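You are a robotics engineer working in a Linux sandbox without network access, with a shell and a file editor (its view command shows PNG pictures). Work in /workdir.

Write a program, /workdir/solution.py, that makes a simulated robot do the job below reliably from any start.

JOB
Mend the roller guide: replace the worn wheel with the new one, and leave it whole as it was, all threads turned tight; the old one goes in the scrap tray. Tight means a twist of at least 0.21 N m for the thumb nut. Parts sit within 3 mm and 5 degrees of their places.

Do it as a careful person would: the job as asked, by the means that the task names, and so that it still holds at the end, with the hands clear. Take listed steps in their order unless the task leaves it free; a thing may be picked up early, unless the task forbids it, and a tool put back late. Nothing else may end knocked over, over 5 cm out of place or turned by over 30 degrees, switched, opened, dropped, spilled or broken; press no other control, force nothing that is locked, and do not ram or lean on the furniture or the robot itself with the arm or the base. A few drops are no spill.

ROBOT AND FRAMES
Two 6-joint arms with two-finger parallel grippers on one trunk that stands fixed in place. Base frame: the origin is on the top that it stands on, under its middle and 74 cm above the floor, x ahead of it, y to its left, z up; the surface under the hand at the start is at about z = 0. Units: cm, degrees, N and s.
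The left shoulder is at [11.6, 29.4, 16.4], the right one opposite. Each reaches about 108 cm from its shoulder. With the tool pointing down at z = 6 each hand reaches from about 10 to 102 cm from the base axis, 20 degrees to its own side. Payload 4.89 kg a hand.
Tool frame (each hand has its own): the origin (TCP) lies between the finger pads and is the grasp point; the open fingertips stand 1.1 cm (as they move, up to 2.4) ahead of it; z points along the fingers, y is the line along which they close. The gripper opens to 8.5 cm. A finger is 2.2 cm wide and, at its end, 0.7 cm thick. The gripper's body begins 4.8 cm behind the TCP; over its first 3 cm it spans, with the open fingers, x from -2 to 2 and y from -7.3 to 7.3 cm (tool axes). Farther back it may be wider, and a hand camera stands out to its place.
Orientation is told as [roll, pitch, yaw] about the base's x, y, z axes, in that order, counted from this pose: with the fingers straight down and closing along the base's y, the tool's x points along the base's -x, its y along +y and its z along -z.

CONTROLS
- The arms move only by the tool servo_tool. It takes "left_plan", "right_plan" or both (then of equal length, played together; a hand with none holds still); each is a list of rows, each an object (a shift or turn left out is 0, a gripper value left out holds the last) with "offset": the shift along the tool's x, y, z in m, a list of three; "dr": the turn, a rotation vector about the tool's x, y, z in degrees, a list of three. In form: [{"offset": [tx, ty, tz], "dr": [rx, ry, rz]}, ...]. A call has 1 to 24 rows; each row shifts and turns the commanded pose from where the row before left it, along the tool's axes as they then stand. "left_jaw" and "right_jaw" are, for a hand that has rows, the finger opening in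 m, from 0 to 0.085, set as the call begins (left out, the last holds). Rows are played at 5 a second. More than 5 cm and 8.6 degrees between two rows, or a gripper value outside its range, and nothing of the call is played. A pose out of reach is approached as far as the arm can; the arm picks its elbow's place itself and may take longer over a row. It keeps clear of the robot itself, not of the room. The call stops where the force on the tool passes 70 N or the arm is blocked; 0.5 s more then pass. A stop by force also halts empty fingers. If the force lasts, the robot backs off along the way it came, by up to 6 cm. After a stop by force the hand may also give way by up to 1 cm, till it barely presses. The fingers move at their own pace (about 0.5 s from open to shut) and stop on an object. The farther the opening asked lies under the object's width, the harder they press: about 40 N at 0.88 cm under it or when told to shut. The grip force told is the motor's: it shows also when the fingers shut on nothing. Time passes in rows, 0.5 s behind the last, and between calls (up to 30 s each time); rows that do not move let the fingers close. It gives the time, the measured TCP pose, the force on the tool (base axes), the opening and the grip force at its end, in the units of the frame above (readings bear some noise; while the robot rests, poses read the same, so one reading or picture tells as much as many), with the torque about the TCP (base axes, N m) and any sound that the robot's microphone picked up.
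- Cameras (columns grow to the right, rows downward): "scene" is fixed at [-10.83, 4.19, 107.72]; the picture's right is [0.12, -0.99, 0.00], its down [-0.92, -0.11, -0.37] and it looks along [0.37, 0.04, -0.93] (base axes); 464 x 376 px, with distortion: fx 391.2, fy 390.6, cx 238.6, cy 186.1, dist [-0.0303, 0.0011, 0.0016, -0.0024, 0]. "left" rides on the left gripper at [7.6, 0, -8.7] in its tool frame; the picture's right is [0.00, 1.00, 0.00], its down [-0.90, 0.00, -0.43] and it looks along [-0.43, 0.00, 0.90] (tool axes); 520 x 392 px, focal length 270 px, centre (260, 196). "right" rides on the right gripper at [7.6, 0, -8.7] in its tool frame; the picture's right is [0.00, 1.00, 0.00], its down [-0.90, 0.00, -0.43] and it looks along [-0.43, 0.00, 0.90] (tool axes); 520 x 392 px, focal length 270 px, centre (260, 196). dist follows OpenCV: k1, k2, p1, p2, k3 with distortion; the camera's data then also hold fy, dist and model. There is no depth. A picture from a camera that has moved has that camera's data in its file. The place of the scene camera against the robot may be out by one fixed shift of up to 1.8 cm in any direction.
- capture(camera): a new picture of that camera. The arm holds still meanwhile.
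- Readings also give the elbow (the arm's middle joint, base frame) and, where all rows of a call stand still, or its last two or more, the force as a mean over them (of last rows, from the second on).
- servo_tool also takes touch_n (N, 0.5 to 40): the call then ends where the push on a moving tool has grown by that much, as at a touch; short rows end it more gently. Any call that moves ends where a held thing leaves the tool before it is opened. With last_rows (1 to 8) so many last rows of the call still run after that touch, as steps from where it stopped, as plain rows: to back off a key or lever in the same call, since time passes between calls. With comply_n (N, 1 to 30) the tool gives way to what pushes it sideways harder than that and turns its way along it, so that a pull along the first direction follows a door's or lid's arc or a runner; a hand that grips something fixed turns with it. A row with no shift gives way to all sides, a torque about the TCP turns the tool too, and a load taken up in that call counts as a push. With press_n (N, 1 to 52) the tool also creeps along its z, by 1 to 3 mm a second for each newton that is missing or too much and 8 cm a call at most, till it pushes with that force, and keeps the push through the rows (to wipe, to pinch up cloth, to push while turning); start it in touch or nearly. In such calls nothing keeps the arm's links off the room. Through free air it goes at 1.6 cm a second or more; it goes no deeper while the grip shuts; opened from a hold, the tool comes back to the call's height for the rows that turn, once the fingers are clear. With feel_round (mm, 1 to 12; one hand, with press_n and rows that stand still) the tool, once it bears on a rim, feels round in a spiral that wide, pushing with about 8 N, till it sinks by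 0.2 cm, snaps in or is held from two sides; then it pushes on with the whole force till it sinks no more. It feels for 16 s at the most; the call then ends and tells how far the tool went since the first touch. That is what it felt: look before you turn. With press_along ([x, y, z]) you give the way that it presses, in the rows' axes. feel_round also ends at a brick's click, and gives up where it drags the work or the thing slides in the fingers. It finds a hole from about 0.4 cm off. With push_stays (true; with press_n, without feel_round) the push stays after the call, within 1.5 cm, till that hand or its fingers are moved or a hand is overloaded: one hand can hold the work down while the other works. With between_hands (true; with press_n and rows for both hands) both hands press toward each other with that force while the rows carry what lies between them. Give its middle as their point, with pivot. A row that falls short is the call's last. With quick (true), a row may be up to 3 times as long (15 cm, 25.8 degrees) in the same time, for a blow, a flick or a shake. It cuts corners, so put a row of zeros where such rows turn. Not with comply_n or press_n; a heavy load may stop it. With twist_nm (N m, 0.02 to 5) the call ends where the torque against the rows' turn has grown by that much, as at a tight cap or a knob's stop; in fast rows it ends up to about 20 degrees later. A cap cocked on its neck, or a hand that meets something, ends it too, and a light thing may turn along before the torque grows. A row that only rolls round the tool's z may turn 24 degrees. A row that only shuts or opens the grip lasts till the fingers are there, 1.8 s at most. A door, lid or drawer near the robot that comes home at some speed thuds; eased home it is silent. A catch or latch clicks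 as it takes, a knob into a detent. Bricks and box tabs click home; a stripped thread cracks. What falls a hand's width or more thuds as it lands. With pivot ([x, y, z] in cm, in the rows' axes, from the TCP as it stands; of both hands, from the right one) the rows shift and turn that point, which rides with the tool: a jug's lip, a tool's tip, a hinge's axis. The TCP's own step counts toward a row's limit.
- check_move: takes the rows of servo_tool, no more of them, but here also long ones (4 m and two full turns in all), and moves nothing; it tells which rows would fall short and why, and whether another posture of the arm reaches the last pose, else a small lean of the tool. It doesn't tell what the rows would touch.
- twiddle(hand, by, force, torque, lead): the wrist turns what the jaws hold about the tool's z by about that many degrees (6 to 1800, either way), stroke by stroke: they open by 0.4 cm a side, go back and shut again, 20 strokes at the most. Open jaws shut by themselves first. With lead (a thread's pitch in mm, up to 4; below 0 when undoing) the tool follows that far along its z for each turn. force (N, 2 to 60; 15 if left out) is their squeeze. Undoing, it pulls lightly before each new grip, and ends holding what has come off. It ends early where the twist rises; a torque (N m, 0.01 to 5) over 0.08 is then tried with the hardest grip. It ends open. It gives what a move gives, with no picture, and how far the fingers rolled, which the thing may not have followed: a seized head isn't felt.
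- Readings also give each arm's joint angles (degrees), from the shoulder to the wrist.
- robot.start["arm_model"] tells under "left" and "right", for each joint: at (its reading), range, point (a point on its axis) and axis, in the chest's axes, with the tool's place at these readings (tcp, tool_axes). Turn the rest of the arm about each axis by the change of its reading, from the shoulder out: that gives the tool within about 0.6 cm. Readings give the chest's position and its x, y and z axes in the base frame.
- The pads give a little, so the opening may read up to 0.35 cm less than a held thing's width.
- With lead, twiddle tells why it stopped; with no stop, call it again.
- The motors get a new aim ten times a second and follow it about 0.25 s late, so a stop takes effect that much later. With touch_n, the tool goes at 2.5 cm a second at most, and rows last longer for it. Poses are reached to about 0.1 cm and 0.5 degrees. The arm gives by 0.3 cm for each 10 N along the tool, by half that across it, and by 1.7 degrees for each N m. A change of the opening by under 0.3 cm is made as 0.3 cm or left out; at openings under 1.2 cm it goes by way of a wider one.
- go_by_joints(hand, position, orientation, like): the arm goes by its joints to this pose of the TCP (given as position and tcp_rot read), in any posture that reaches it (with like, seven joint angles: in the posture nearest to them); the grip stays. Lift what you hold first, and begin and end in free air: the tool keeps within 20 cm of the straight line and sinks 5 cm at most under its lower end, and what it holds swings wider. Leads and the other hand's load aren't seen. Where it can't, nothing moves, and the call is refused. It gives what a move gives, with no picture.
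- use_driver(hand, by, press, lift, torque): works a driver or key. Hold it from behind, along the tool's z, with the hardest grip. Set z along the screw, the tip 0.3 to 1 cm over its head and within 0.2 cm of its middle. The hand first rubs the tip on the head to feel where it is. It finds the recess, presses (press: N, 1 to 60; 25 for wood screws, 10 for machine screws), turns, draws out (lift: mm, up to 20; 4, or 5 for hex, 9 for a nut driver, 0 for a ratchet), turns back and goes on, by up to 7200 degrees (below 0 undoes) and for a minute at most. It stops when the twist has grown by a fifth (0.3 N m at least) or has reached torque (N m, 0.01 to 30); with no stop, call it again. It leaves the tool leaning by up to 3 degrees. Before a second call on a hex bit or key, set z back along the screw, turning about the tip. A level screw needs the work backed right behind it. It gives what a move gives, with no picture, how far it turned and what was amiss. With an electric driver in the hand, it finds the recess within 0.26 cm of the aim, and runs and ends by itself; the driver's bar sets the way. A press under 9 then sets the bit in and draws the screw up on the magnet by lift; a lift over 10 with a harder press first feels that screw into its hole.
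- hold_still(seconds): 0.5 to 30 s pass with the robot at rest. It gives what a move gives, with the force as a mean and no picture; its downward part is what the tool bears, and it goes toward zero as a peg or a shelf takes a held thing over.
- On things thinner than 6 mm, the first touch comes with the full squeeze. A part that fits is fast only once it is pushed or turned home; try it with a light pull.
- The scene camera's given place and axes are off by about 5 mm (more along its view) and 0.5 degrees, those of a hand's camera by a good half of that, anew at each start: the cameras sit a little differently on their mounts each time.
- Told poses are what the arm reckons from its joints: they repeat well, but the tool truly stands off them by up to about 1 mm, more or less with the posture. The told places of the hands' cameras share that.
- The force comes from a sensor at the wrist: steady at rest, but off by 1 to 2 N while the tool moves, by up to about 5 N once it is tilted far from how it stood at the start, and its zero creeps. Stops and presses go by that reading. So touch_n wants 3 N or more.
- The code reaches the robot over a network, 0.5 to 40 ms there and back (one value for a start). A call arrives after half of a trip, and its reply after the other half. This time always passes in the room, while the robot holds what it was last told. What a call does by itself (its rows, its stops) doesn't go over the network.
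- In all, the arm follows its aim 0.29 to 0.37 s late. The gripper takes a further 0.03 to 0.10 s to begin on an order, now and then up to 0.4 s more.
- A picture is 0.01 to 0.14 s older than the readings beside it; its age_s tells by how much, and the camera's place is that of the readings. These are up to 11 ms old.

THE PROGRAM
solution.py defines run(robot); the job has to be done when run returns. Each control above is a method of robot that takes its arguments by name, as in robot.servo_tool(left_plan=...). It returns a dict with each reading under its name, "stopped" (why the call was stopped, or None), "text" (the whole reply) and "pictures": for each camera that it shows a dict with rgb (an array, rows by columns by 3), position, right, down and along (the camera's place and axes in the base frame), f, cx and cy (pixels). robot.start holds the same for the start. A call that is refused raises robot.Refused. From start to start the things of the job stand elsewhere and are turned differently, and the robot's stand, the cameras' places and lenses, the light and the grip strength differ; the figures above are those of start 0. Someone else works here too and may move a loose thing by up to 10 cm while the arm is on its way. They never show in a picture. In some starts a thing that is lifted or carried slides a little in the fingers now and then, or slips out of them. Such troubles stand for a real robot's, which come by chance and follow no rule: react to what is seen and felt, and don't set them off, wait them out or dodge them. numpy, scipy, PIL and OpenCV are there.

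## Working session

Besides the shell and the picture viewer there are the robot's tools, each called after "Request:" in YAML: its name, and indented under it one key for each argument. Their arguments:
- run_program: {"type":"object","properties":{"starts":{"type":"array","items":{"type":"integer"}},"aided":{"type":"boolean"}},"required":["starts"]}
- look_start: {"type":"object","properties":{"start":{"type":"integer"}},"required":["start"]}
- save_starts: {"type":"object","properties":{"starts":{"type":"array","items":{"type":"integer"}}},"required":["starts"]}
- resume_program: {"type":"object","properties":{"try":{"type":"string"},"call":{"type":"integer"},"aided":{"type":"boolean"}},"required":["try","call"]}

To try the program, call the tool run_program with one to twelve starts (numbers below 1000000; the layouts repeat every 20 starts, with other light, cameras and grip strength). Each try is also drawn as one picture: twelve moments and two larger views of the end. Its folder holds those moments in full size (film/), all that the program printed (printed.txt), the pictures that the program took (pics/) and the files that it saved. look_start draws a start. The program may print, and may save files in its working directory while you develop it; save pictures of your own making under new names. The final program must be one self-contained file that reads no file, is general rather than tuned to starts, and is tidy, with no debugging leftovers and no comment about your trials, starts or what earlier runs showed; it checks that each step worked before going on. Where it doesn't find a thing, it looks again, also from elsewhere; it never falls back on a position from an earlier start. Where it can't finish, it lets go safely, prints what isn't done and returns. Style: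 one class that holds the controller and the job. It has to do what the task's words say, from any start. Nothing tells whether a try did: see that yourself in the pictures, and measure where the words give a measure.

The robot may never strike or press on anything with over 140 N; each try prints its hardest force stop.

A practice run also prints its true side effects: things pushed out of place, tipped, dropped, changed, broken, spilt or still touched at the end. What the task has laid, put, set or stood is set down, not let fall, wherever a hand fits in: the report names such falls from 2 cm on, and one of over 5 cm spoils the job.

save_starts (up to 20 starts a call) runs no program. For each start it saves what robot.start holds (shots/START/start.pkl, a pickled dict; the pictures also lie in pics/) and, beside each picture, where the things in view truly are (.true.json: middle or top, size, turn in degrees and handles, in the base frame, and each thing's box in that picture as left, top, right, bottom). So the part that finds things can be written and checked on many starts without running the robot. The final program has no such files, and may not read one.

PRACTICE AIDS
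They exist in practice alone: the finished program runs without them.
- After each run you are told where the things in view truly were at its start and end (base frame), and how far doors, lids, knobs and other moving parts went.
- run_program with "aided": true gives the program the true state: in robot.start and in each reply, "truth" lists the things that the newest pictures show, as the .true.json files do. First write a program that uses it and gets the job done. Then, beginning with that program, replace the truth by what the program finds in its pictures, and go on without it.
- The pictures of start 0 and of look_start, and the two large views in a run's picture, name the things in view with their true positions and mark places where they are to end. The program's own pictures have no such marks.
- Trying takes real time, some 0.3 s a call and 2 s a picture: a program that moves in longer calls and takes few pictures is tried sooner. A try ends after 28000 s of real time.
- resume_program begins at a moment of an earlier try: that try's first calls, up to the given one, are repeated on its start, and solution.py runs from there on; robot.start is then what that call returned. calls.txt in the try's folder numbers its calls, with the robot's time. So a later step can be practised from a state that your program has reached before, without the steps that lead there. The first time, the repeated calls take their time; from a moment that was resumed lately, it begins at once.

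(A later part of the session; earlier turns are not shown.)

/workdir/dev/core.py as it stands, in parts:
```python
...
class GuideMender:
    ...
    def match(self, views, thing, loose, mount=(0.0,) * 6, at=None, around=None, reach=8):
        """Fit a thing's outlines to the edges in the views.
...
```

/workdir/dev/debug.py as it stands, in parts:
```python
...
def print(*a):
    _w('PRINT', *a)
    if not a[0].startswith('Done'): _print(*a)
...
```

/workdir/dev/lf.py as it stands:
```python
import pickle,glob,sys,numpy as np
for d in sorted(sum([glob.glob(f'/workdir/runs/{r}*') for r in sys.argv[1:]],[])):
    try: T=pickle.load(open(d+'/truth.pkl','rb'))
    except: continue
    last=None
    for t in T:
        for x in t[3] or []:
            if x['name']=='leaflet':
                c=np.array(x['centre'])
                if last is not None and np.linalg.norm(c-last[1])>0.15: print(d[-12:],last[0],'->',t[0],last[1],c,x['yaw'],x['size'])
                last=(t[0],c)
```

```bash
cd /workdir; cp dev/core.py dev/core_v11.py; cp dev/core.py solution.py; for r in 031_start192 032_start165 033_start152; do echo == $r; grep -E "tip_over|drag_clear|examine|sight (tie|scrap)|PRINT|touch_n': 8\} .*STOP|NUTS" runs/$r/log.txt | cut -c1-190 | head -24; done; grep -E "sight scrap" runs/027_start152/log.txt | head -3; python dev/lf.py 032 | head
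```

```text
== 031_start192
   > sight scrap tray True [ 28.93 -31.02   0.  ] 101.62
NUTS [array([29.48, 20.48,  0.  ]), array([ 34.29, -13.22,   0.  ])]
   > examine tie bar [31.28 -6.92  0.  ] (array([30.61, -7.68,  1.  ]), np.int64(90), 91.48131597042084, 3) TRUE [([31.2, -7.7, 1.4], 90, -88.0)]
tip_over tie bar view 
drag_clear tie bar view 
   > examine tie bar [34.3  -7.14  0.  ] (array([33.65, -7.8 ,  1.  ]), np.int64(90), 91.1743516921997, 2) TRUE [([34.1, -7.7, 1.4], 90, -88.0)]
tip_over tie bar view 
   > examine tie bar [32.33 -7.63  0.  ] (array([32.41, -7.47,  1.  ]), np.int64(0), 91.5312157869339, 3) TRUE [([32.3, -7.7, 0.6], 180, -88.0)]
   > sight tie bar True [32.34 -7.76  0.  ] 91.46
   > sight tie bar True [32.37 -7.68  0.  ] 91.49
== 032_start165
   > sight scrap tray True [ 10.66 -11.74   0.  ] 89.44
NUTS [array([32.75, 31.26,  0.  ]), array([ 40.93, -29.84,   0.  ])]
   > examine tie bar [26.99  2.03  0.  ] (array([26.42,  0.94,  1.  ]), np.int64(90), 94.79196739196777, 3) TRUE [([26.9, 1.1, 1.4], 90, -86.0)]
tip_over tie bar view 
drag_clear tie bar view 
   > examine tie bar [29.67 -6.12  0.  ] (array([28.83, -6.77,  1.  ]), np.int64(90), 94.14788150787354, 3) TRUE [([29.3, -6.9, 1.4], 90, -86.0)]
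tip_over tie bar view 
   > examine tie bar [29.72 -6.18  0.  ] (array([29.7 , -6.17,  1.  ]), np.int64(90), 94.26728582382202, 3) TRUE [([29.4, -6.9, 1.4], 90, -86.0)]
tip_over tie bar view 
drag_clear tie bar view 
   > examine tie bar [ 29.85 -25.65   0.  ] (array([ 29.28, -26.56,   1.  ]), np.int64(90), 93.69912934303284, 3) TRUE [([29.5, -25.9, 1.4], 90, -86.0)]
tip_over tie bar view 
   > examine tie bar [ 27.71 -26.05   0.  ] (array([ 27.16, -25.25,   1.  ]), np.int64(0), 93.95581293106079, 3) TRUE [([27.5, -26.0, 0.6], 0, -86.0)]
   > sight tie bar True [ 27.16 -26.19   0.  ] 93.88
   > sight tie bar True [ 27.97 -25.39   0.  ] 93.92
   > sight tie bar True [ 23.39 -17.53   0.  ] 60.43
== 033_start152
   > sight scrap tray True [ 30.82 -41.27   0.  ] 108.0
NUTS [array([29.5 , 20.48,  0.  ]), array([ 31.09, -15.74,   0.  ])]
   > examine tie bar [26.37 -3.24  0.  ] (array([25.57, -3.78,  1.  ]), np.int64(90), 87.2993392944336, 3) TRUE [([26.3, -3.7, 1.4], 90, -93.0)]
tip_over tie bar view 
drag_clear tie bar view 
   > examine tie bar [37.81 -9.12  0.  ] (array([ 37.47, -10.67,   1.  ]), np.int64(90), 89.9015121459961, 3) TRUE [([37.6, -9.8, 1.4], 90, -90.0)]
tip_over tie bar view 
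   > examine tie bar [35.6  -9.72  0.  ] (array([ 35.59, -10.03,   1.  ]), np.int64(0), 89.79216766357422, 3) TRUE [([35.6, -9.8, 0.6], 0, -90.0)]
   > sight tie bar True [35.64 -9.9   0.  ] 89.85
   > sight tie bar True [35.61 -9.88  0.  ] 89.88
   > sight scrap tray True [ 29.46 -30.84   0.  ] 102.22
032_start165 77 -> 90 [44.3  1.3 13.3] [44.9  1.4 13.3] -94.0 [42.0, 19.3, 26.5]
```

```bash
cd /workdir; cp dev/core.py solution.py; awk 'length>120' solution.py; python -m pyflakes solution.py 2>&1 | head; grep -nE "truth|open\(|pickle|debug|start [0-9]" solution.py; md5sum solution.py
```

```text
python3.13: No module named pyflakes
7cd1651a4a93d3c3918277c33fd05f9f  solution.py
```

Request:
run_program:
  starts: [210,211,212,213,214,215,216,217,218,219]

```text
start 210: the program ran to its end; ended at 821 s after 496 calls; force stops 0; side effects: none; picture: runs/034_start210/film.png
truly, at the start (base frame, cm): wheel middle [26.5, 17.4, 3.0], turned -90.0 degrees; wheel middle [26.5, 17.4, 7.0], turned -90.0 degrees; wheel middle [15.8, 6.0, 1.1], turned -38.0 degrees; wheel middle [26.5, 10.0, 7.0], turned -90.0 degrees; wheel middle [26.5, 2.6, 3.0], turned -90.0 degrees; wheel middle [26.5, 2.6, 7.0], turned -90.0 degrees; tie bar middle [26.5, 10.0, 8.8], turned -90.0 degrees; thumb nut middle [26.5, 23.2, 10.6], turned -90.0 degrees; thumb nut middle [26.5, -3.2, 10.6], turned -90.0 degrees; worn wheel middle [26.5, 10.0, 3.0], turned -90.0 degrees; scrap top [39.9, -22.7, 0.4], turned -78.0 degrees; leaflet middle [53.5, 22.2, 13.3], turned -103.0 degrees; scrap tray middle [39.9, -22.7, 1.8], turned -78.0 degrees
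truly, at the end (base frame, cm): wheel middle [26.4, 17.3, 3.0], turned -90.0 degrees; wheel middle [26.4, 17.3, 7.0], turned -90.0 degrees; wheel middle [26.4, 9.9, 3.0], turned 82.0 degrees; wheel middle [26.4, 9.9, 7.0], turned -90.0 degrees; wheel middle [26.4, 2.5, 3.0], turned -90.0 degrees; wheel middle [26.4, 2.5, 7.0], turned -90.0 degrees; tie bar middle [26.4, 9.9, 8.8], turned -90.0 degrees; thumb nut middle [26.4, 23.1, 10.6], turned 29.0 degrees; thumb nut middle [26.4, -3.3, 10.6], turned 18.0 degrees; worn wheel middle [40.0, -23.2, 1.5], turned -165.0 degrees; scrap top [39.9, -22.7, 0.4], turned -78.0 degrees; guide base middle [26.4, 9.9, 5.1], turned -90.0 degrees; leaflet middle [53.5, 22.2, 13.3], turned -103.0 degrees
Done: take off the thumb nut 1.
Done: take off the thumb nut 2.
Done: take off the tie bar.
Done: take off the upper wheel.
Done: take off the spacer.
Done: put the worn wheel in the tray.
Done: fit the new wheel.
Done: fit the spacer.
Done: fit the upper wheel.
Done: fit the tie bar.
Done: fit the thumb nut 2.
Done: fit the thumb nut 1.
The guide is mended.

start 211: the program ran to its end; ended at 854 s after 526 calls; force stops 0; side effects: none; picture: runs/034_start211/film.png
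truly, at the start (base frame, cm): wheel middle [31.5, 12.4, 3.0], turned -90.0 degrees; black spacer middle [31.5, 12.4, 5.0], turned -90.0 degrees; wheel middle [31.5, 12.4, 7.0], turned -90.0 degrees; wheel middle [34.4, 31.1, 1.1], turned 79.0 degrees; black spacer middle [31.5, 5.0, 5.0], turned -90.0 degrees; wheel middle [31.5, 5.0, 7.0], turned -90.0 degrees; wheel middle [31.5, -2.4, 3.0], turned -90.0 degrees; black spacer middle [31.5, -2.4, 5.0], turned -90.0 degrees; wheel middle [31.5, -2.4, 7.0], turned -90.0 degrees; tie bar middle [31.5, 5.0, 8.8], turned -90.0 degrees; thumb nut middle [31.5, 18.2, 10.6], turned -90.0 degrees; thumb nut middle [31.5, -8.2, 10.6], turned -90.0 degrees; worn wheel middle [31.5, 5.0, 3.0], turned -90.0 degrees; leaflet middle [62.1, 9.9, 13.3], turned -102.0 degrees; guide base middle [31.5, 5.0, 5.1], turned -90.0 degrees; scrap tray middle [32.0, -20.8, 1.8], turned -97.0 degrees
truly, at the end (base frame, cm): wheel middle [31.5, 12.4, 3.0], turned -90.0 degrees; wheel middle [31.5, 12.4, 7.0], turned -90.0 degrees; wheel middle [31.5, 5.0, 3.0], turned 124.0 degrees; wheel middle [31.5, 5.0, 7.0], turned 60.0 degrees; wheel middle [31.4, -2.4, 3.0], turned -90.0 degrees; wheel middle [31.4, -2.4, 7.0], turned -90.0 degrees; tie bar middle [31.4, 5.0, 8.8], turned -90.0 degrees; thumb nut middle [31.5, 18.2, 10.6], turned 21.0 degrees; thumb nut middle [31.4, -8.2, 10.6], turned 17.0 degrees; worn wheel middle [32.1, -20.2, 1.5], turned -165.0 degrees; scrap top [32.0, -20.8, 0.4], turned -97.0 degrees; guide base middle [31.4, 5.0, 5.1], turned -90.0 degrees; scrap tray middle [32.0, -20.8, 1.8], turned -97.0 degrees; leaflet middle [62.1, 9.9, 13.3], turned -102.0 degrees
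Done: take off the thumb nut 1.
Done: take off the thumb nut 2.
Done: take off the tie bar.
Done: take off the upper wheel.
Done: take off the spacer.
Done: put the worn wheel in the tray.
Done: fit the new wheel.
With the spacer: the fingers did not get it.
Done: fit the spacer.
Done: fit the upper wheel.
Done: fit the tie bar.
Done: fit the thumb nut 2.
Done: fit the thumb nut 1.
The guide is mended.

start 212: the program ran to its end; ended at 927 s after 554 calls; force stops 0; side effects: none; picture: runs/034_start212/film.png
truly, at the start (base frame, cm): wheel middle [21.5, 7.4, 3.0], turned -90.0 degrees; wheel middle [21.5, 7.4, 7.0], turned -90.0 degrees; wheel middle [33.5, 9.1, 1.1], turned -22.0 degrees; wheel middle [21.5, 0.0, 7.0], turned -90.0 degrees; wheel middle [21.5, -7.4, 3.0], turned -90.0 degrees; wheel middle [21.5, -7.4, 7.0], turned -90.0 degrees; tie bar middle [21.5, 0.0, 8.8], turned -90.0 degrees; thumb nut middle [21.5, 13.2, 10.6], turned -90.0 degrees; thumb nut middle [21.5, -13.2, 10.6], turned -90.0 degrees; worn wheel middle [21.5, 0.0, 3.0], turned -90.0 degrees; scrap top [28.8, -30.8, 0.4], turned -78.0 degrees; leaflet middle [51.6, 11.1, 13.3], turned -91.0 degrees; scrap tray middle [28.8, -30.8, 1.8], turned -78.0 degrees; tape measure middle [59.0, -52.0, 3.3], turned -70.0 degrees
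truly, at the end (base frame, cm): wheel middle [21.3, 7.4, 3.0], turned -90.0 degrees; wheel middle [21.3, 7.4, 7.0], turned -90.0 degrees; wheel middle [21.3, 0.0, 3.0], turned -22.0 degrees; wheel middle [21.3, 0.0, 7.0], turned -90.0 degrees; wheel middle [21.3, -7.4, 3.0], turned -90.0 degrees; wheel middle [21.3, -7.4, 7.0], turned -90.0 degrees; tie bar middle [21.3, 0.0, 8.8], turned -90.0 degrees; thumb nut middle [21.3, 13.2, 10.6], turned 31.0 degrees; thumb nut middle [21.3, -13.2, 10.6], turned 29.0 degrees; worn wheel middle [29.0, -31.5, 1.5], turned -15.0 degrees; scrap top [28.8, -30.8, 0.4], turned -78.0 degrees; guide base middle [21.3, 0.0, 5.1], turned -90.0 degrees; leaflet middle [51.6, 11.1, 13.3], turned -91.0 degrees
Done: take off the thumb nut 1.
Done: take off the thumb nut 2.
Done: take off the tie bar.
Done: take off the upper wheel.
Done: take off the spacer.
Done: put the worn wheel in the tray.
Done: fit the new wheel.
With the spacer: the fingers did not get it.
Done: fit the spacer.
Done: fit the upper wheel.
Done: fit the tie bar.
Done: fit the thumb nut 2.
Done: fit the thumb nut 1.
The guide is mended.

start 213: the program ran to its end; ended at 815 s after 501 calls; force stops 0; side effects: none; picture: runs/034_start213/film.png
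truly, at the start (base frame, cm): wheel middle [26.5, 12.4, 3.0], turned -90.0 degrees; wheel middle [26.5, 12.4, 7.0], turned -90.0 degrees; wheel middle [37.9, 13.7, 1.1], turned -136.0 degrees; wheel middle [26.5, 5.0, 7.0], turned -90.0 degrees; wheel middle [26.5, -2.4, 3.0], turned -90.0 degrees; wheel middle [26.5, -2.4, 7.0], turned -90.0 degrees; tie bar middle [26.5, 5.0, 8.8], turned -90.0 degrees; thumb nut middle [26.5, 18.2, 10.6], turned -90.0 degrees; thumb nut middle [26.5, -8.2, 10.6], turned -90.0 degrees; worn wheel middle [26.5, 5.0, 3.0], turned -90.0 degrees; scrap top [14.3, -23.2, 0.4], turned -123.0 degrees; leaflet middle [55.4, 14.5, 13.3], turned -85.0 degrees; tape measure middle [64.0, -47.0, 3.3], turned -70.0 degrees
truly, at the end (base frame, cm): wheel middle [26.4, 12.4, 3.0], turned -90.0 degrees; wheel middle [26.4, 12.4, 7.0], turned -90.0 degrees; wheel middle [26.4, 5.0, 3.0], turned -106.0 degrees; wheel middle [26.3, 5.0, 7.0], turned -90.0 degrees; wheel middle [26.4, -2.4, 3.0], turned -90.0 degrees; wheel middle [26.4, -2.4, 7.0], turned -90.0 degrees; tie bar middle [26.4, 5.0, 8.8], turned -90.0 degrees; thumb nut middle [26.4, 18.2, 10.6], turned 35.0 degrees; thumb nut middle [26.4, -8.2, 10.6], turned 33.0 degrees; worn wheel middle [14.4, -23.2, 1.5], turned -60.0 degrees; scrap top [14.3, -23.2, 0.4], turned -123.0 degrees; guide base middle [26.4, 5.0, 5.1], turned -90.0 degrees; leaflet middle [55.4, 14.5, 13.3], turned -85.0 degrees; scrap tray middle [14.3, -23.2, 1.8], turned -123.0 degrees
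Done: take off the thumb nut 1.
Done: take off the thumb nut 2.
Done: take off the tie bar.
Done: take off the upper wheel.
Done: take off the spacer.
Done: put the worn wheel in the tray.
Done: fit the new wheel.
Done: fit the spacer.
Done: fit the upper wheel.
Done: fit the tie bar.
Done: fit the thumb nut 2.
Done: fit the thumb nut 1.
The guide is mended.

start 214: the program ran to its end; ended at 867 s after 540 calls; force stops 0; side effects: none; picture: runs/034_start214/film.png
truly, at the start (base frame, cm): wheel middle [26.5, 17.4, 3.0], turned -90.0 degrees; black spacer middle [26.5, 17.4, 5.0], turned -90.0 degrees; wheel middle [26.5, 17.4, 7.0], turned -90.0 degrees; black spacer middle [26.5, 10.0, 5.0], turned -90.0 degrees; wheel middle [26.5, 10.0, 7.0], turned -90.0 degrees; wheel middle [26.5, 2.6, 3.0], turned -90.0 degrees; black spacer middle [26.5, 2.6, 5.0], turned -90.0 degrees; wheel middle [26.5, 2.6, 7.0], turned -90.0 degrees; tie bar middle [26.5, 10.0, 8.8], turned -90.0 degrees; thumb nut middle [26.5, 23.2, 10.6], turned -90.0 degrees; thumb nut middle [26.5, -3.2, 10.6], turned -90.0 degrees; worn wheel middle [26.5, 10.0, 3.0], turned -90.0 degrees; scrap top [30.1, -16.0, 0.4], turned -86.0 degrees; leaflet middle [54.6, 22.5, 13.3], turned -94.0 degrees; guide base middle [26.5, 10.0, 5.1], turned -90.0 degrees; scrap tray middle [30.1, -16.0, 1.8], turned -86.0 degrees
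truly, at the end (base frame, cm): wheel middle [26.4, 17.4, 3.0], turned -90.0 degrees; black spacer middle [26.4, 17.4, 5.0], turned -90.0 degrees; wheel middle [26.4, 17.4, 7.0], turned -90.0 degrees; wheel middle [26.4, 10.1, 3.0], turned -99.0 degrees; black spacer middle [26.4, 10.0, 5.0], turned -90.0 degrees; wheel middle [26.3, 10.0, 7.0], turned -90.0 degrees; wheel middle [26.4, 2.6, 3.0], turned -90.0 degrees; black spacer middle [26.4, 2.6, 5.0], turned -90.0 degrees; wheel middle [26.4, 2.6, 7.0], turned -90.0 degrees; tie bar middle [26.3, 10.1, 8.8], turned -90.0 degrees; thumb nut middle [26.4, 23.3, 10.6], turned 30.0 degrees; thumb nut middle [26.3, -3.1, 10.6], turned 37.0 degrees; worn wheel middle [30.1, -15.6, 1.5], turned -150.0 degrees; scrap top [30.1, -16.0, 0.4], turned -86.0 degrees; guide base middle [26.4, 10.1, 5.1], turned -90.0 degrees; scrap tray middle [30.1, -16.0, 1.8], turned -86.0 degrees
Done: take off the thumb nut 1.
Done: take off the thumb nut 2.
Done: take off the tie bar.
Done: take off the upper wheel.
Done: take off the spacer.
Done: put the worn wheel in the tray.
With the new wheel: it slipped out of the fingers.
Done: fit the new wheel.
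Done: fit the spacer.
Done: fit the upper wheel.
Done: fit the tie bar.
Done: fit the thumb nut 2.
Done: fit the thumb nut 1.
The guide is mended.

start 215: the program ran to its end; ended at 758 s after 484 calls; force stops 0; side effects: none; picture: runs/034_start215/film.png
truly, at the start (base frame, cm): wheel middle [31.5, 12.4, 3.0], turned -90.0 degrees; wheel middle [31.5, 12.4, 7.0], turned -90.0 degrees; wheel middle [11.5, 19.2, 1.1], turned 51.0 degrees; wheel middle [31.5, 5.0, 7.0], turned -90.0 degrees; wheel middle [31.5, -2.4, 3.0], turned -90.0 degrees; wheel middle [31.5, -2.4, 7.0], turned -90.0 degrees; tie bar middle [31.5, 5.0, 8.8], turned -90.0 degrees; thumb nut middle [31.5, 18.2, 10.6], turned -90.0 degrees; thumb nut middle [31.5, -8.2, 10.6], turned -90.0 degrees; worn wheel middle [31.5, 5.0, 3.0], turned -90.0 degrees; scrap top [45.2, -24.8, 0.4], turned -60.0 degrees; scrap tray middle [45.2, -24.8, 1.8], turned -60.0 degrees; leaflet middle [64.8, 7.5, 13.3], turned -88.0 degrees; guide base middle [31.5, 5.0, 5.1], turned -90.0 degrees; tape measure middle [69.0, -47.0, 3.3], turned -70.0 degrees
truly, at the end (base frame, cm): wheel middle [31.4, 12.3, 3.0], turned -90.0 degrees; wheel middle [31.4, 12.3, 7.0], turned -90.0 degrees; wheel middle [31.4, 4.9, 3.0], turned 51.0 degrees; wheel middle [31.4, 4.9, 7.0], turned -91.0 degrees; wheel middle [31.4, -2.5, 3.0], turned -90.0 degrees; wheel middle [31.4, -2.5, 7.0], turned -90.0 degrees; tie bar middle [31.5, 4.9, 8.8], turned -90.0 degrees; thumb nut middle [31.4, 18.1, 10.6], turned 15.0 degrees; thumb nut middle [31.4, -8.3, 10.6], turned 28.0 degrees; worn wheel middle [45.6, -24.7, 1.5], turned -165.0 degrees; scrap top [45.2, -24.8, 0.4], turned -60.0 degrees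; guide base middle [31.4, 4.9, 5.1], turned -90.0 degrees; leaflet middle [64.8, 7.5, 13.3], turned -88.0 degrees
Done: take off the thumb nut 1.
Done: take off the thumb nut 2.
Done: take off the tie bar.
Done: take off the upper wheel.
Done: take off the spacer.
Done: put the worn wheel in the tray.
Done: fit the new wheel.
Done: fit the spacer.
Done: fit the upper wheel.
Done: fit the tie bar.
Done: fit the thumb nut 2.
Done: fit the thumb nut 1.
The guide is mended.

start 216: the program ran to its end; ended at 826 s after 506 calls; force stops 0; side effects: none; picture: runs/034_start216/film.png
truly, at the start (base frame, cm): wheel middle [31.5, 2.4, 3.0], turned -90.0 degrees; wheel middle [31.5, 2.4, 7.0], turned -90.0 degrees; wheel middle [24.7, 17.0, 1.1], turned -94.0 degrees; wheel middle [31.5, -5.0, 7.0], turned -90.0 degrees; wheel middle [31.5, -12.4, 3.0], turned -90.0 degrees; wheel middle [31.5, -12.4, 7.0], turned -90.0 degrees; tie bar middle [31.5, -5.0, 8.8], turned -90.0 degrees; thumb nut middle [31.5, 8.2, 10.6], turned -90.0 degrees; thumb nut middle [31.5, -18.2, 10.6], turned -90.0 degrees; worn wheel middle [31.5, -5.0, 3.0], turned -90.0 degrees; scrap top [30.8, -33.4, 0.4], turned -65.0 degrees; leaflet middle [59.2, -11.3, 13.3], turned -80.0 degrees; tape measure middle [69.0, -57.0, 3.3], turned -70.0 degrees; guide base middle [31.5, -5.0, 5.1], turned -90.0 degrees
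truly, at the end (base frame, cm): wheel middle [31.3, 2.2, 3.0], turned -90.0 degrees; wheel middle [31.3, 2.2, 7.0], turned -90.0 degrees; wheel middle [31.3, -5.2, 3.0], turned -94.0 degrees; wheel middle [31.3, -5.2, 7.0], turned -90.0 degrees; wheel middle [31.3, -12.6, 3.0], turned -90.0 degrees; wheel middle [31.3, -12.6, 7.0], turned -90.0 degrees; tie bar middle [31.3, -5.2, 8.8], turned -90.0 degrees; thumb nut middle [31.4, 8.0, 10.6], turned 28.0 degrees; thumb nut middle [31.3, -18.4, 10.6], turned 35.0 degrees; worn wheel middle [30.7, -33.7, 1.5], turned 0.0 degrees; scrap top [30.8, -33.4, 0.4], turned -65.0 degrees; guide base middle [31.3, -5.2, 5.1], turned -90.0 degrees; leaflet middle [59.2, -11.3, 13.3], turned -80.0 degrees; scrap tray middle [30.8, -33.4, 1.8], turned -65.0 degrees
Done: take off the thumb nut 1.
Done: take off the thumb nut 2.
Done: take off the tie bar.
Done: take off the upper wheel.
Done: take off the spacer.
Done: put the worn wheel in the tray.
Done: fit the new wheel.
Done: fit the spacer.
Done: fit the upper wheel.
Done: fit the tie bar.
Done: fit the thumb nut 2.
Done: fit the thumb nut 1.
The guide is mended.

start 217: the program ran to its end; ended at 866 s after 516 calls; force stops 0; side effects: none; picture: runs/034_start217/film.png
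truly, at the start (base frame, cm): wheel middle [31.5, 7.4, 3.0], turned -90.0 degrees; black spacer middle [31.5, 7.4, 5.0], turned -90.0 degrees; wheel middle [31.5, 7.4, 7.0], turned -90.0 degrees; wheel middle [30.5, 28.4, 1.1], turned -68.0 degrees; black spacer middle [31.5, 0.0, 5.0], turned -90.0 degrees; wheel middle [31.5, 0.0, 7.0], turned -90.0 degrees; wheel middle [31.5, -7.4, 3.0], turned -90.0 degrees; black spacer middle [31.5, -7.4, 5.0], turned -90.0 degrees; wheel middle [31.5, -7.4, 7.0], turned -90.0 degrees; tie bar middle [31.5, 0.0, 8.8], turned -90.0 degrees; thumb nut middle [31.5, 13.2, 10.6], turned -90.0 degrees; thumb nut middle [31.5, -13.2, 10.6], turned -90.0 degrees; worn wheel middle [31.5, 0.0, 3.0], turned -90.0 degrees; leaflet middle [62.7, 13.3, 13.3], turned -80.0 degrees; guide base middle [31.5, 0.0, 5.1], turned -90.0 degrees
truly, at the end (base frame, cm): wheel middle [31.3, 7.4, 3.0], turned -90.0 degrees; wheel middle [31.3, 7.4, 7.0], turned -90.0 degrees; wheel middle [31.3, 0.0, 3.0], turned -68.0 degrees; wheel middle [31.3, 0.0, 7.0], turned -90.0 degrees; wheel middle [31.3, -7.4, 3.0], turned -90.0 degrees; wheel middle [31.3, -7.4, 7.0], turned -90.0 degrees; tie bar middle [31.3, 0.0, 8.8], turned -90.0 degrees; thumb nut middle [31.4, 13.2, 10.6], turned 32.0 degrees; thumb nut middle [31.3, -13.2, 10.6], turned 29.0 degrees; worn wheel middle [25.0, -31.6, 1.5], turned -16.0 degrees; scrap top [25.0, -31.6, 0.4], turned -83.0 degrees; guide base middle [31.3, 0.0, 5.1], turned -90.0 degrees; scrap tray middle [25.0, -31.6, 1.8], turned -83.0 degrees; leaflet middle [62.7, 13.3, 13.3], turned -80.0 degrees
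Done: take off the thumb nut 1.
Done: take off the thumb nut 2.
Done: take off the tie bar.
Done: take off the upper wheel.
Done: take off the spacer.
Done: put the worn wheel in the tray.
Done: fit the new wheel.
Done: fit the spacer.
Done: fit the upper wheel.
Done: fit the tie bar.
Done: fit the thumb nut 2.
Done: fit the thumb nut 1.
The guide is mended.

start 218: the program ran to its end; ended at 875 s after 543 calls; force stops 0; side effects: none; picture: runs/034_start218/film.png
truly, at the start (base frame, cm): wheel middle [26.5, 7.4, 3.0], turned -90.0 degrees; wheel middle [26.5, 7.4, 7.0], turned -90.0 degrees; wheel middle [15.5, -1.7, 1.1], turned 96.0 degrees; wheel middle [26.5, 0.0, 7.0], turned -90.0 degrees; wheel middle [26.5, -7.4, 3.0], turned -90.0 degrees; wheel middle [26.5, -7.4, 7.0], turned -90.0 degrees; tie bar middle [26.5, 0.0, 8.8], turned -90.0 degrees; thumb nut middle [26.5, 13.2, 10.6], turned -90.0 degrees; thumb nut middle [26.5, -13.2, 10.6], turned -90.0 degrees; worn wheel middle [26.5, 0.0, 3.0], turned -90.0 degrees; scrap top [19.4, -30.4, 0.4], turned -86.0 degrees; leaflet middle [57.5, -9.9, 13.3], turned -105.0 degrees; tape measure middle [64.0, -52.0, 3.3], turned -70.0 degrees; guide base middle [26.5, 0.0, 5.1], turned -90.0 degrees
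truly, at the end (base frame, cm): wheel middle [26.4, 7.3, 3.0], turned -90.0 degrees; wheel middle [26.4, 7.3, 7.0], turned -90.0 degrees; wheel middle [26.4, 0.0, 3.0], turned 141.0 degrees; wheel middle [26.4, 0.0, 7.0], turned -178.0 degrees; wheel middle [26.3, -7.5, 3.0], turned -90.0 degrees; wheel middle [26.3, -7.5, 7.0], turned -90.0 degrees; tie bar middle [26.4, -0.1, 8.8], turned -90.0 degrees; thumb nut middle [26.5, 13.1, 10.6], turned 27.0 degrees; thumb nut middle [26.3, -13.3, 10.6], turned 29.0 degrees; worn wheel middle [19.3, -30.3, 1.5], turned -150.0 degrees; scrap top [19.4, -30.4, 0.4], turned -86.0 degrees; guide base middle [26.4, -0.1, 5.1], turned -90.0 degrees; scrap tray middle [19.4, -30.4, 1.8], turned -86.0 degrees; leaflet middle [57.5, -9.9, 13.3], turned -105.0 degrees
Done: take off the thumb nut 1.
Done: take off the thumb nut 2.
Done: take off the tie bar.
Done: take off the upper wheel.
Done: take off the spacer.
Done: put the worn wheel in the tray.
Done: fit the new wheel.
Done: fit the spacer.
With the upper wheel: the fingers did not get it.
Done: fit the upper wheel.
Done: fit the tie bar.
Done: fit the thumb nut 2.
Done: fit the thumb nut 1.
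The guide is mended.

start 219: the program ran to its end; ended at 253 s after 148 calls; force stops 3, the hardest at 80 N; side effects: lg base was pushed out of place; picture: runs/034_start219/film.png
truly, at the start (base frame, cm): wheel middle [26.5, 7.4, 3.0], turned -90.0 degrees; wheel middle [26.5, 7.4, 7.0], turned -90.0 degrees; wheel middle [28.5, 33.6, 1.1], turned -45.0 degrees; wheel middle [26.5, 0.0, 7.0], turned -90.0 degrees; wheel middle [26.5, -7.4, 3.0], turned -90.0 degrees; wheel middle [26.5, -7.4, 7.0], turned -90.0 degrees; tie bar middle [26.5, 0.0, 8.8], turned -90.0 degrees; thumb nut middle [26.5, 13.2, 10.6], turned -90.0 degrees; thumb nut middle [26.5, -13.2, 10.6], turned -90.0 degrees; worn wheel middle [26.5, 0.0, 3.0], turned -90.0 degrees; scrap top [25.1, -34.4, 0.4], turned -90.0 degrees; leaflet middle [56.6, 1.4, 13.3], turned -86.0 degrees; guide base middle [26.5, 0.0, 5.1], turned -90.0 degrees
truly, at the end (base frame, cm): wheel middle [15.1, -0.8, 3.0], turned -87.0 degrees; wheel middle [15.1, -0.8, 7.0], turned -87.0 degrees; wheel middle [28.5, 33.6, 1.1], turned -45.0 degrees; wheel middle [15.5, -8.2, 7.0], turned -87.0 degrees; wheel middle [16.0, -15.6, 3.0], turned -86.0 degrees; wheel middle [16.0, -15.6, 7.0], turned -86.0 degrees; tie bar middle [15.6, -8.2, 8.8], turned -87.0 degrees; thumb nut middle [14.7, 5.0, 10.8], turned 173.0 degrees; thumb nut middle [37.1, -14.1, 1.2], turned -2.0 degrees; worn wheel middle [15.5, -8.2, 3.0], turned -87.0 degrees; guide base middle [15.5, -8.2, 5.1], turned -87.0 degrees; scrap tray middle [25.1, -34.4, 1.8], turned -90.0 degrees
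Done: take off the thumb nut 1.
With the thumb nut 2: the arm stopped (stopped in row 1 (right hand): the force on the tool passed its limit at 80 N (the readings are from after the stop); the commanded pose is now the measured one).
While backing off: the arm stopped (stopped in row 3 (right hand): the force on the tool passed its limit at 73 N (the readings are from after the stop); the commanded pose is now the measured one).
Done: take off the thumb nut 2.
With the tie bar: it jams on the guide.
Stopped: the arm stopped (stopped in row 5 (right hand): the force on the tool passed its limit at 70 N (the readings are from after the stop); the commanded pose is now the measured one). Not done: take off the tie bar; take off the upper wheel; take off the spacer; put the worn wheel in the tray; fit the new wheel; fit the spacer; fit the upper wheel; fit the tie bar; fit the thumb nut 2; fit the thumb nut 1; check the guide.
While withdrawing: it slipped out of the fingers.
```

```bash
cd /workdir/runs/034_start219; ls . pics film; cat printed.txt | cut -c1-200; sed -n '60,150p' calls.txt | cut -c1-170
```

```text
.:
calls.txt
film
film.png
pics
printed.txt
solution.py

film:
00_0s.png
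01_21s.png
02_44s.png
03_62s.png
04_79s.png
05_99s.png
06_111s.png
07_132s.png
08_157s.png
09_184s.png
10_218s.png
11_253s.png

pics:
000_left.json
000_left.png
000_right.json
000_right.png
000_scene.json
000_scene.png
012_right.json
012_right.png
016_right.json
016_right.png
021_right.json
021_right.png
026_right.json
026_right.png
030_right.json
030_right.png
033_right.json
033_right.png
037_right.json
037_right.png
040_right.json
040_right.png
044_right.json
044_right.png
048_right.json
048_right.png
120_right.json
120_right.png
157_right.json
157_right.png
161_right.json
161_right.png
165_right.json
165_right.png
Done: take off the thumb nut 1.
With the thumb nut 2: the arm stopped (stopped in row 1 (right hand): the force on the tool passed its limit at 80 N (the readings are from after the stop); the commanded pose is now the measured one)
While backing off: the arm stopped (stopped in row 3 (right hand): the force on the tool passed its limit at 73 N (the readings are from after the stop); the commanded pose is now the measured one).
Done: take off the thumb nut 2.
With the tie bar: it jams on the guide.
Stopped: the arm stopped (stopped in row 5 (right hand): the force on the tool passed its limit at 70 N (the readings are from after the stop); the commanded pose is now the measured one). Not done: t
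While withdrawing: it slipped out of the fingers.
60 104.8 s servo_tool
61 106.3 s servo_tool
62 107.8 s servo_tool
63 111.5 s servo_tool
64 112.5 s servo_tool
65 116.0 s servo_tool
66 117.1 s servo_tool
67 118.6 s servo_tool
68 120.1 s servo_tool
69 123.8 s servo_tool
70 124.8 s servo_tool
71 128.3 s servo_tool
72 129.4 s servo_tool
73 130.9 s servo_tool
74 132.4 s servo_tool
75 136.1 s servo_tool
76 137.1 s servo_tool
77 140.6 s servo_tool
78 141.7 s servo_tool
79 143.2 s servo_tool
80 144.7 s servo_tool
81 148.3 s servo_tool
82 149.4 s servo_tool
83 152.9 s servo_tool
84 154.0 s servo_tool
85 155.4 s servo_tool
86 156.5 s servo_tool
87 156.8 s check_move
88 157.7 s servo_tool
89 159.9 s servo_tool
90 160.8 s servo_tool
91 164.2 s servo_tool
92 165.2 s servo_tool
93 166.3 s servo_tool
94 168.4 s servo_tool
95 169.3 s servo_tool
96 169.3 s capture
97 174.9 s servo_tool
98 178.1 s servo_tool
99 179.0 s servo_tool
100 180.3 s servo_tool
101 181.6 s servo_tool
102 182.8 s servo_tool
103 184.1 s servo_tool
104 185.4 s servo_tool
105 187.5 s servo_tool
106 188.6 s servo_tool
107 189.7 s servo_tool
108 194.1 s servo_tool
109 195.2 s servo_tool
110 196.7 s servo_tool
111 198.2 s servo_tool
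112 201.9 s servo_tool
113 202.9 s servo_tool
114 206.4 s servo_tool
115 207.5 s servo_tool
116 209.0 s servo_tool
117 210.1 s servo_tool
118 210.3 s check_move
119 211.2 s servo_tool
120 215.9 s servo_tool
121 216.8 s servo_tool
122 217.9 s servo_tool
123 218.2 s check_move
124 219.0 s servo_tool
125 220.6 s servo_tool
126 223.7 s servo_tool
127 224.6 s servo_tool
128 224.6 s capture
129 224.6 s check_move
130 227.7 s servo_tool
131 228.6 s servo_tool
132 228.6 s capture
133 231.7 s servo_tool
134 232.6 s servo_tool
135 232.6 s capture
136 235.8 s servo_tool
137 236.6 s servo_tool
138 237.5 s servo_tool
139 239.0 s servo_tool
140 241.1 s servo_tool
141 242.8 s servo_tool
142 243.9 s servo_tool
143 246.2 s servo_tool
144 247.2 s servo_tool
145 248.1 s check_move
146 249.9 s servo_tool
147 251.3 s servo_tool
148 253.4 s servo_tool
```

View /workdir/runs/034_start219/film.png

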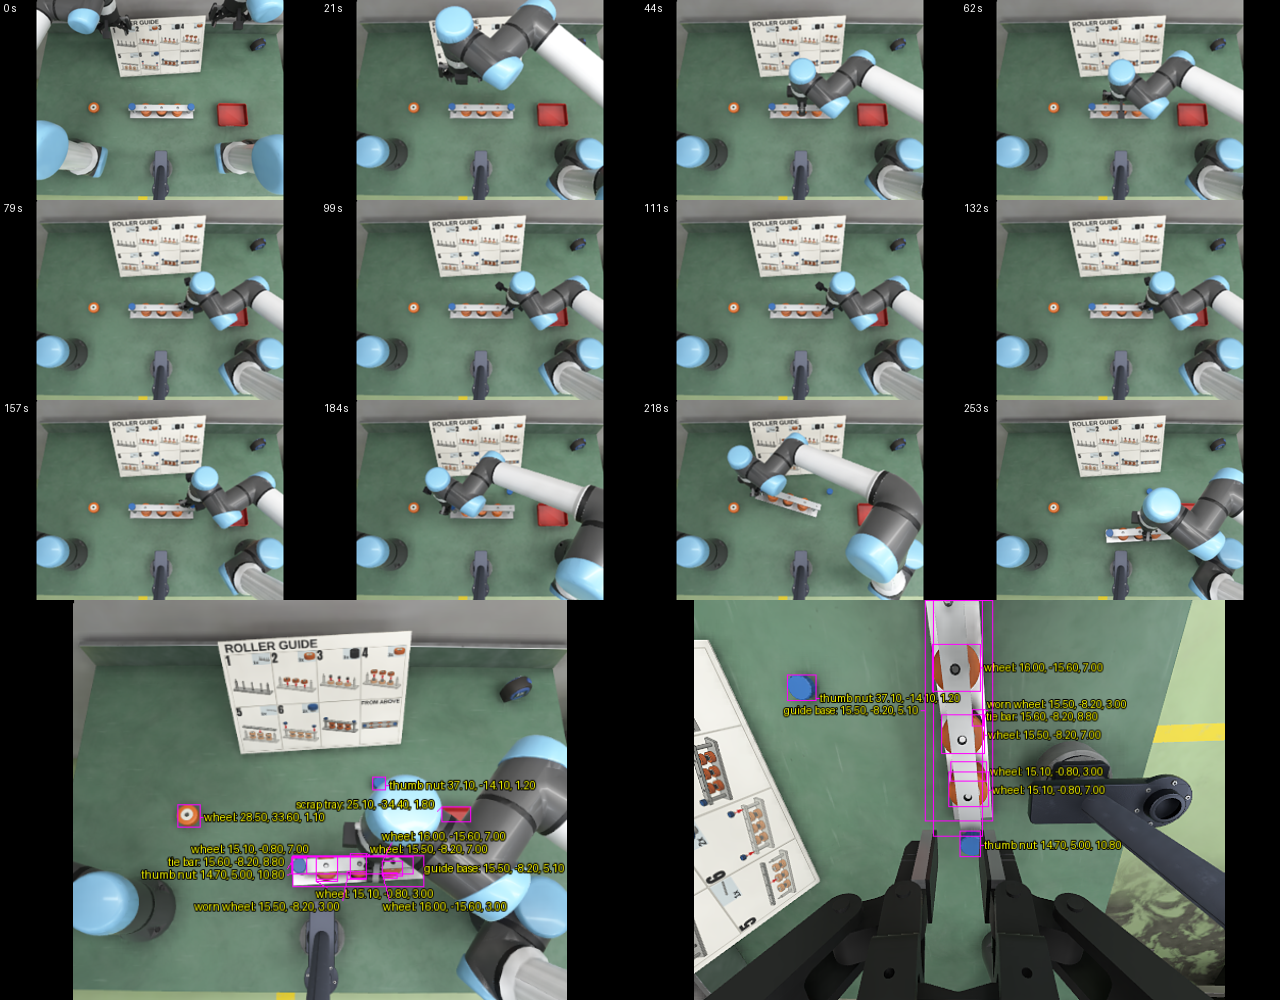

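```bash
cd /workdir; cat > solution.py <<'EOF'
STILL = {'offset': [0.0, 0.0, 0.0], 'dr': [0.0, 0.0, 0.0]}
def show(s):
    print(s['time_s'], s['right_position'], s['right_tcp_rot'], 'F', s['right_contact_force'], s.get('right_mean force'), 'T', s['right_wrist_torque'], s['right_gripper_width'], s['right_gripper_force'], s['stopped'])
def run(robot):
    show(robot.start)
    print([l for l in robot.start['text'].split('\n') if not l.startswith(('left', 'right', 'chest', 'time'))])
    show(robot.servo_tool(right_plan=[STILL] * 2))
    for _ in range(3):
        show(robot.servo_tool(right_plan=[{'offset': [0, 0, -0.0025]}] + [STILL] * 3))
EOF
grep -hE -B3 "> holds_fast" runs/029_start182/log.txt | cut -c1-175 | head -64
```

```text
  # 49 82.8 r 19  [31.33, -8.21, 12.57] [-0.1, -0.1, -160.2] F [1.1, 0.5, -0.4] T [-0.25, -0.09, -0.04] w 3.13 29.5  
  # 50 83.9 r 2  [31.33, -8.21, 12.56] [-0.1, -0.1, -160.2] F [0.47, -0.04, 0.04] T [-0.24, -0.07, -0.01] w 3.13 29.2  
  # 51 85.3 r 4  [31.33, -8.21, 12.57] [-0.1, -0.1, -160.2] F [1.24, 1.51, -8.51] T [-0.2, -0.1, -0.01] w 3.13 29.4  
   > holds_fast True
--
  # 55 95.0 r 14  [31.35, -8.22, 12.73] [-0.1, -0.2, -160.2] F [1.1, 4.3, 0.0] T [-0.37, -0.06, -0.07] w 3.08 30.0  
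  # 56 96.0 r 2  [31.34, -8.22, 12.72] [-0.1, -0.1, -160.0] F [1.09, 3.34, 0.31] T [-0.05, 0.0, -0.04] w 3.08 29.4  
  # 57 97.5 r 4  [31.34, -8.22, 12.73] [-0.1, -0.2, -160.1] F [1.42, 1.19, -8.03] T [0.0, 0.0, 0.01] w 3.08 29.5  
   > holds_fast True
--
  # 61 107.2 r 14  [31.35, -8.19, 12.87] [-0.1, 0.0, -160.2] F [0.1, 0.0, 0.3] T [-0.01, -0.03, -0.06] w 3.13 29.8  
  # 62 108.2 r 2  [31.35, -8.19, 12.87] [-0.1, -0.1, -160.2] F [0.28, -0.26, -0.12] T [-0.02, -0.03, -0.01] w 3.13 29.8  
  # 63 109.7 r 4  [31.35, -8.19, 12.87] [-0.1, -0.1, -160.3] F [1.3, 0.8, -8.77] T [0.01, -0.01, -0.02] w 3.13 29.4  
   > holds_fast True
--
  # 67 119.4 r 14  [31.35, -8.2, 13.03] [-0.1, -0.2, -160.1] F [0.9, 4.5, -0.6] T [-0.35, 0.01, -0.03] w 3.13 30.2  
  # 68 120.4 r 2  [31.35, -8.21, 13.02] [-0.1, -0.1, -160.0] F [0.74, 4.17, -0.45] T [-0.4, -0.04, -0.02] w 3.13 29.1  
  # 69 121.9 r 4  [31.35, -8.21, 13.03] [-0.1, -0.1, -160.2] F [1.74, 2.12, -7.5] T [-0.06, -0.02, -0.01] w 3.13 29.9  
   > holds_fast True
--
  # 73 131.6 r 14  [31.34, -8.2, 13.15] [0.0, -0.1, -160.3] F [0.7, 1.5, -0.6] T [-0.28, 0.06, -0.05] w 3.08 29.6  
  # 74 132.7 r 2  [31.33, -8.2, 13.15] [0.1, 0.0, -160.2] F [0.12, 0.9, -0.14] T [-0.27, -0.01, -0.04] w 3.08 29.9  
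  # 75 134.2 r 4  [31.33, -8.2, 13.15] [0.1, 0.1, -160.1] F [1.3, 1.9, -8.85] T [-0.25, -0.05, -0.01] w 3.08 29.6  
   > holds_fast True
--
  # 79 144.0 r 14  [31.35, -8.21, 13.29] [-0.1, -0.1, -160.3] F [0.8, 0.7, -0.4] T [-0.33, -0.04, -0.05] w 3.13 29.7  
  # 80 145.1 r 2  [31.35, -8.21, 13.29] [-0.1, -0.1, -160.4] F [0.17, 0.19, 0.05] T [-0.36, -0.1, 0.0] w 3.13 29.6  
  # 81 146.6 r 4  [31.35, -8.22, 13.29] [-0.2, 0.0, -160.4] F [1.27, 1.44, -7.65] T [-0.11, -0.06, -0.01] w 3.13 29.7  
   > holds_fast True
--
  # 85 156.2 r 14  [31.32, -8.23, 13.46] [-0.3, 0.0, -160.3] F [0.3, 0.4, -0.3] T [-0.05, -0.01, -0.01] w 3.13 29.1  
  # 86 157.3 r 2  [31.32, -8.23, 13.45] [-0.3, 0.0, -160.4] F [0.25, 0.23, -0.36] T [-0.02, 0.04, -0.01] w 3.13 29.8  
  # 87 158.7 r 4  [31.3, -8.22, 13.72] [-0.3, 0.0, -160.4] F [0.28, 0.29, -0.75] T [-0.04, 0.07, -0.03] w 3.13 30.0  
   > holds_fast False
--
  # 104 187.0 r 19  [31.29, -8.21, 12.62] [0.1, 0.1, -160.7] F [1.4, 2.8, -0.3] T [0.06, 0.09, -0.32] w 3.08 30.1  
  # 105 188.1 r 2  [31.29, -8.22, 12.62] [0.0, 0.1, -160.6] F [0.74, 3.84, -0.23] T [0.05, 0.06, -0.3] w 3.08 29.8  
  # 106 189.6 r 4  [31.27, -8.32, 12.91] [0.2, 0.0, -160.4] F [0.8, 1.41, -1.56] T [-0.03, 0.05, -0.01] w 3.08 29.2  
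   > holds_fast False
--
  # 127 229.0 r 19  [31.26, 18.1, 12.64] [0.1, 0.0, -139.4] F [-0.9, 0.1, 0.2] T [-0.08, 0.0, -0.01] w 3.13 29.2  
  # 128 230.0 r 2  [31.26, 18.1, 12.64] [0.1, 0.0, -139.5] F [-0.28, 0.57, -0.04] T [-0.07, 0.0, 0.02] w 3.13 29.5  
  # 129 231.5 r 4  [31.26, 18.1, 12.64] [0.1, 0.0, -139.5] F [0.46, 1.05, -4.27] T [-0.05, -0.01, 0.03] w 3.13 29.8  
   > holds_fast True
--
  # 133 241.2 r 14  [31.24, 18.14, 12.75] [0.0, 0.0, -139.6] F [-1.4, 2.9, -0.1] T [-0.01, 0.19, -0.02] w 3.08 29.4  
  # 134 242.2 r 2  [31.24, 18.14, 12.75] [0.0, 0.0, -139.5] F [-1.42, 3.03, -0.05] T [-0.06, 0.17, -0.03] w 3.08 29.4  
  # 135 243.7 r 4  [31.24, 18.14, 12.75] [0.0, 0.0, -139.6] F [0.77, 1.42, -6.56] T [0.02, 0.05, -0.02] w 3.08 29.6  
   > holds_fast True
--
  # 139 253.5 r 14  [31.26, 18.12, 12.89] [0.1, 0.0, -139.3] F [1.1, 3.9, 0.1] T [-0.04, 0.04, -0.04] w 3.13 30.1  
  # 140 254.6 r 2  [31.25, 18.11, 12.89] [0.2, 0.1, -139.3] F [1.03, 4.17, -0.17] T [-0.13, -0.08, -0.03] w 3.13 29.9  
  # 141 256.1 r 4  [31.25, 18.11, 12.89] [0.2, 0.1, -139.2] F [1.66, 5.48, -4.56] T [-0.05, -0.14, 0.04] w 3.13 30.0  
   > holds_fast True
--
  # 145 265.9 r 14  [31.24, 18.11, 13.07] [0.0, 0.1, -139.4] F [-2.1, 0.6, 0.7] T [-0.03, 0.09, -0.03] w 3.13 29.7  
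  # 146 267.0 r 2  [31.24, 18.11, 13.07] [0.0, 0.1, -139.3] F [-2.37, 0.48, 0.5] T [-0.03, 0.07, -0.02] w 3.13 29.8  
  # 147 268.5 r 4  [31.24, 18.11, 13.07] [0.0, 0.1, -139.3] F [-1.76, 1.47, -2.27] T [-0.01, 0.02, -0.02] w 3.13 29.9  
   > holds_fast True
--
  # 151 277.8 r 14  [31.25, 18.15, 13.16] [0.0, -0.1, -139.4] F [0.6, 4.3, -0.2] T [-0.04, 0.03, -0.04] w 3.08 29.1  
  # 152 278.9 r 2  [31.25, 18.16, 13.16] [0.3, 0.0, -139.3] F [1.05, 4.3, -0.14] T [-0.11, -0.05, -0.01] w 3.08 29.3  
  # 153 280.3 r 4  [31.25, 18.15, 13.17] [0.2, 0.0, -139.3] F [1.94, 5.82, -5.46] T [-0.22, -0.13, 0.01] w 3.08 29.4  
   > holds_fast True
```

Request:
resume_program:
  try: "034_start219"
  call: 114

```text
start 219: the program ran to its end; ended at 212 s after 4 calls; force stops 0; side effects: lg nut0 is still touched; picture: runs/035_start219/film.png
truly, at the start (base frame, cm): wheel middle [26.5, 7.4, 3.0], turned -90.0 degrees; wheel middle [26.5, 7.4, 7.0], turned -90.0 degrees; wheel middle [28.5, 33.6, 1.1], turned -45.0 degrees; wheel middle [26.5, 0.0, 7.0], turned -90.0 degrees; wheel middle [26.5, -7.4, 3.0], turned -90.0 degrees; wheel middle [26.5, -7.4, 7.0], turned -90.0 degrees; tie bar middle [26.5, 0.0, 8.8], turned -90.0 degrees; thumb nut middle [26.5, 13.2, 10.6], turned -90.0 degrees; thumb nut middle [26.5, -13.2, 10.6], turned -90.0 degrees; worn wheel middle [26.5, 0.0, 3.0], turned -90.0 degrees; scrap top [25.1, -34.4, 0.4], turned -90.0 degrees; leaflet middle [56.6, 1.4, 13.3], turned -86.0 degrees; guide base middle [26.5, 0.0, 5.1], turned -90.0 degrees
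truly, at the end (base frame, cm): wheel middle [26.5, 7.3, 3.1], turned -90.0 degrees; wheel middle [26.5, 7.3, 7.1], turned -90.0 degrees; wheel middle [28.5, 33.6, 1.1], turned -45.0 degrees; black spacer middle [26.5, -0.1, 5.1], turned -90.0 degrees; wheel middle [26.5, -0.1, 7.1], turned -90.0 degrees; wheel middle [26.5, -7.5, 3.0], turned -90.0 degrees; black spacer middle [26.5, -7.5, 5.0], turned -90.0 degrees; wheel middle [26.5, -7.5, 7.0], turned -90.0 degrees; tie bar middle [26.5, -0.1, 8.9], turned -90.0 degrees; thumb nut middle [26.5, 13.1, 11.0], turned -150.0 degrees; thumb nut middle [37.1, -14.1, 1.2], turned -2.0 degrees; worn wheel middle [26.5, -0.1, 3.1], turned -90.0 degrees; scrap top [25.1, -34.4, 0.4], turned -90.0 degrees; guide base middle [26.5, -0.1, 5.2], turned -90.0 degrees; leaflet middle [56.6, 1.4, 13.3], turned -86.0 degrees
206.4 [26.14, 12.98, 12.76] [-0.2, -0.5, -138.3] F [-5.7, 2.8, 0.9] None T [-0.19, 0.15, -0.01] 3.08 27.9 None
[]
207.5 [26.15, 12.97, 12.76] [-0.3, -0.5, -138.1] F [-5.4, 2.5, 0.9] [-5.48, 2.55, 0.88] T [-0.17, 0.2, 0.01] 3.08 28.0 None
209.0 [26.15, 12.97, 12.76] [-0.2, -0.5, -138.1] F [-5.3, 5.3, -1.7] [-5.24, 5.13, -1.52] T [-0.12, 0.14, 0.03] 3.08 27.8 None
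210.4 [26.28, 12.95, 12.77] [-0.2, -0.3, -138.1] F [0.4, 6.5, -9.5] [0.54, 6.81, -9.21] T [0.02, 0.02, 0.02] 3.08 27.7 None
211.9 [26.27, 12.89, 12.95] [-0.4, -0.2, -138.1] F [0.0, 5.3, -14.0] [-0.05, 5.33, -13.5] T [0.16, 0.06, 0.03] 3.08 27.7 None
```

```bash
cd /workdir; cp dev/core.py solution.py; cat > dev/hf.py <<'EOF'
import re,glob,sys,numpy as np
R=[]
pat=re.compile(r'  # (\d+) [\d.]+ r (\d+) .*?\[([-\d., ]+)\] \[[-\d., ]+\] F \[([-\d., ]+)\]')
for f in sorted(glob.glob('/workdir/runs/*/log.txt')):
    if f.split('/')[-2][:3]<sys.argv[1]: continue
    L=open(f).read().split('\n'); ctx=''
    for i,l in enumerate(L):
        if l.startswith(('unscrew','start_thread')): ctx=l.split()[0]
        if '> holds_fast' in l:
            a,b=pat.match(L[i-2]),pat.match(L[i-1])
            if not(a and b): continue
            p=[np.array(eval('['+x.group(3)+']')) for x in (a,b)]; F=[np.array(eval('['+x.group(4)+']')) for x in (a,b)]
            R.append((f.split('/')[-2],a.group(1),ctx,'True' in l,p[1][2]-p[0][2],F[1][2]-F[0][2],p[0][2]))
for ctx in ('unscrew','start_thread'):
  for v in (True,False):
    S=[r for r in R if r[2]==ctx and r[3]==v]
    if not S: continue
    print(ctx,v,len(S),'dz',np.percentile([r[4] for r in S],[0,1,10,50,90,99,100]).round(2),'dF',np.percentile([r[5] for r in S],[0,1,10,50,90,99,100]).round(1))
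    odd=[r for r in S if (v and (r[4]>0.1 or r[5]>-3)) or (not v and (r[4]<0.15 or r[5]<-1.8))]
    for r in odd[:14]: print('    ',r[0],r[1],round(r[4],2),round(r[5],1),r[6])
    print('   odd',len(odd))
EOF
python dev/hf.py 012
```

```text
unscrew True 1296 dz [-0.01  0.    0.    0.    0.01  0.01  0.01] dF [-10.2  -9.4  -8.9  -6.5  -5.1  -3.9  -2.8]
     029_start182 146 0.0 -2.8 13.07
   odd 1
unscrew False 224 dz [0.15 0.16 0.2  0.28 0.31 0.32 0.37] dF [-2.2 -1.5 -0.7 -0.2  0.2  0.7  0.9]
     012_start3 165 0.27 -2.2 12.63
   odd 1
start_thread True 107 dz [0.   0.   0.   0.   0.01 0.01 0.01] dF [-9.4 -9.1 -8.1 -5.9 -4.7 -3.9 -3.6]
   odd 0
```

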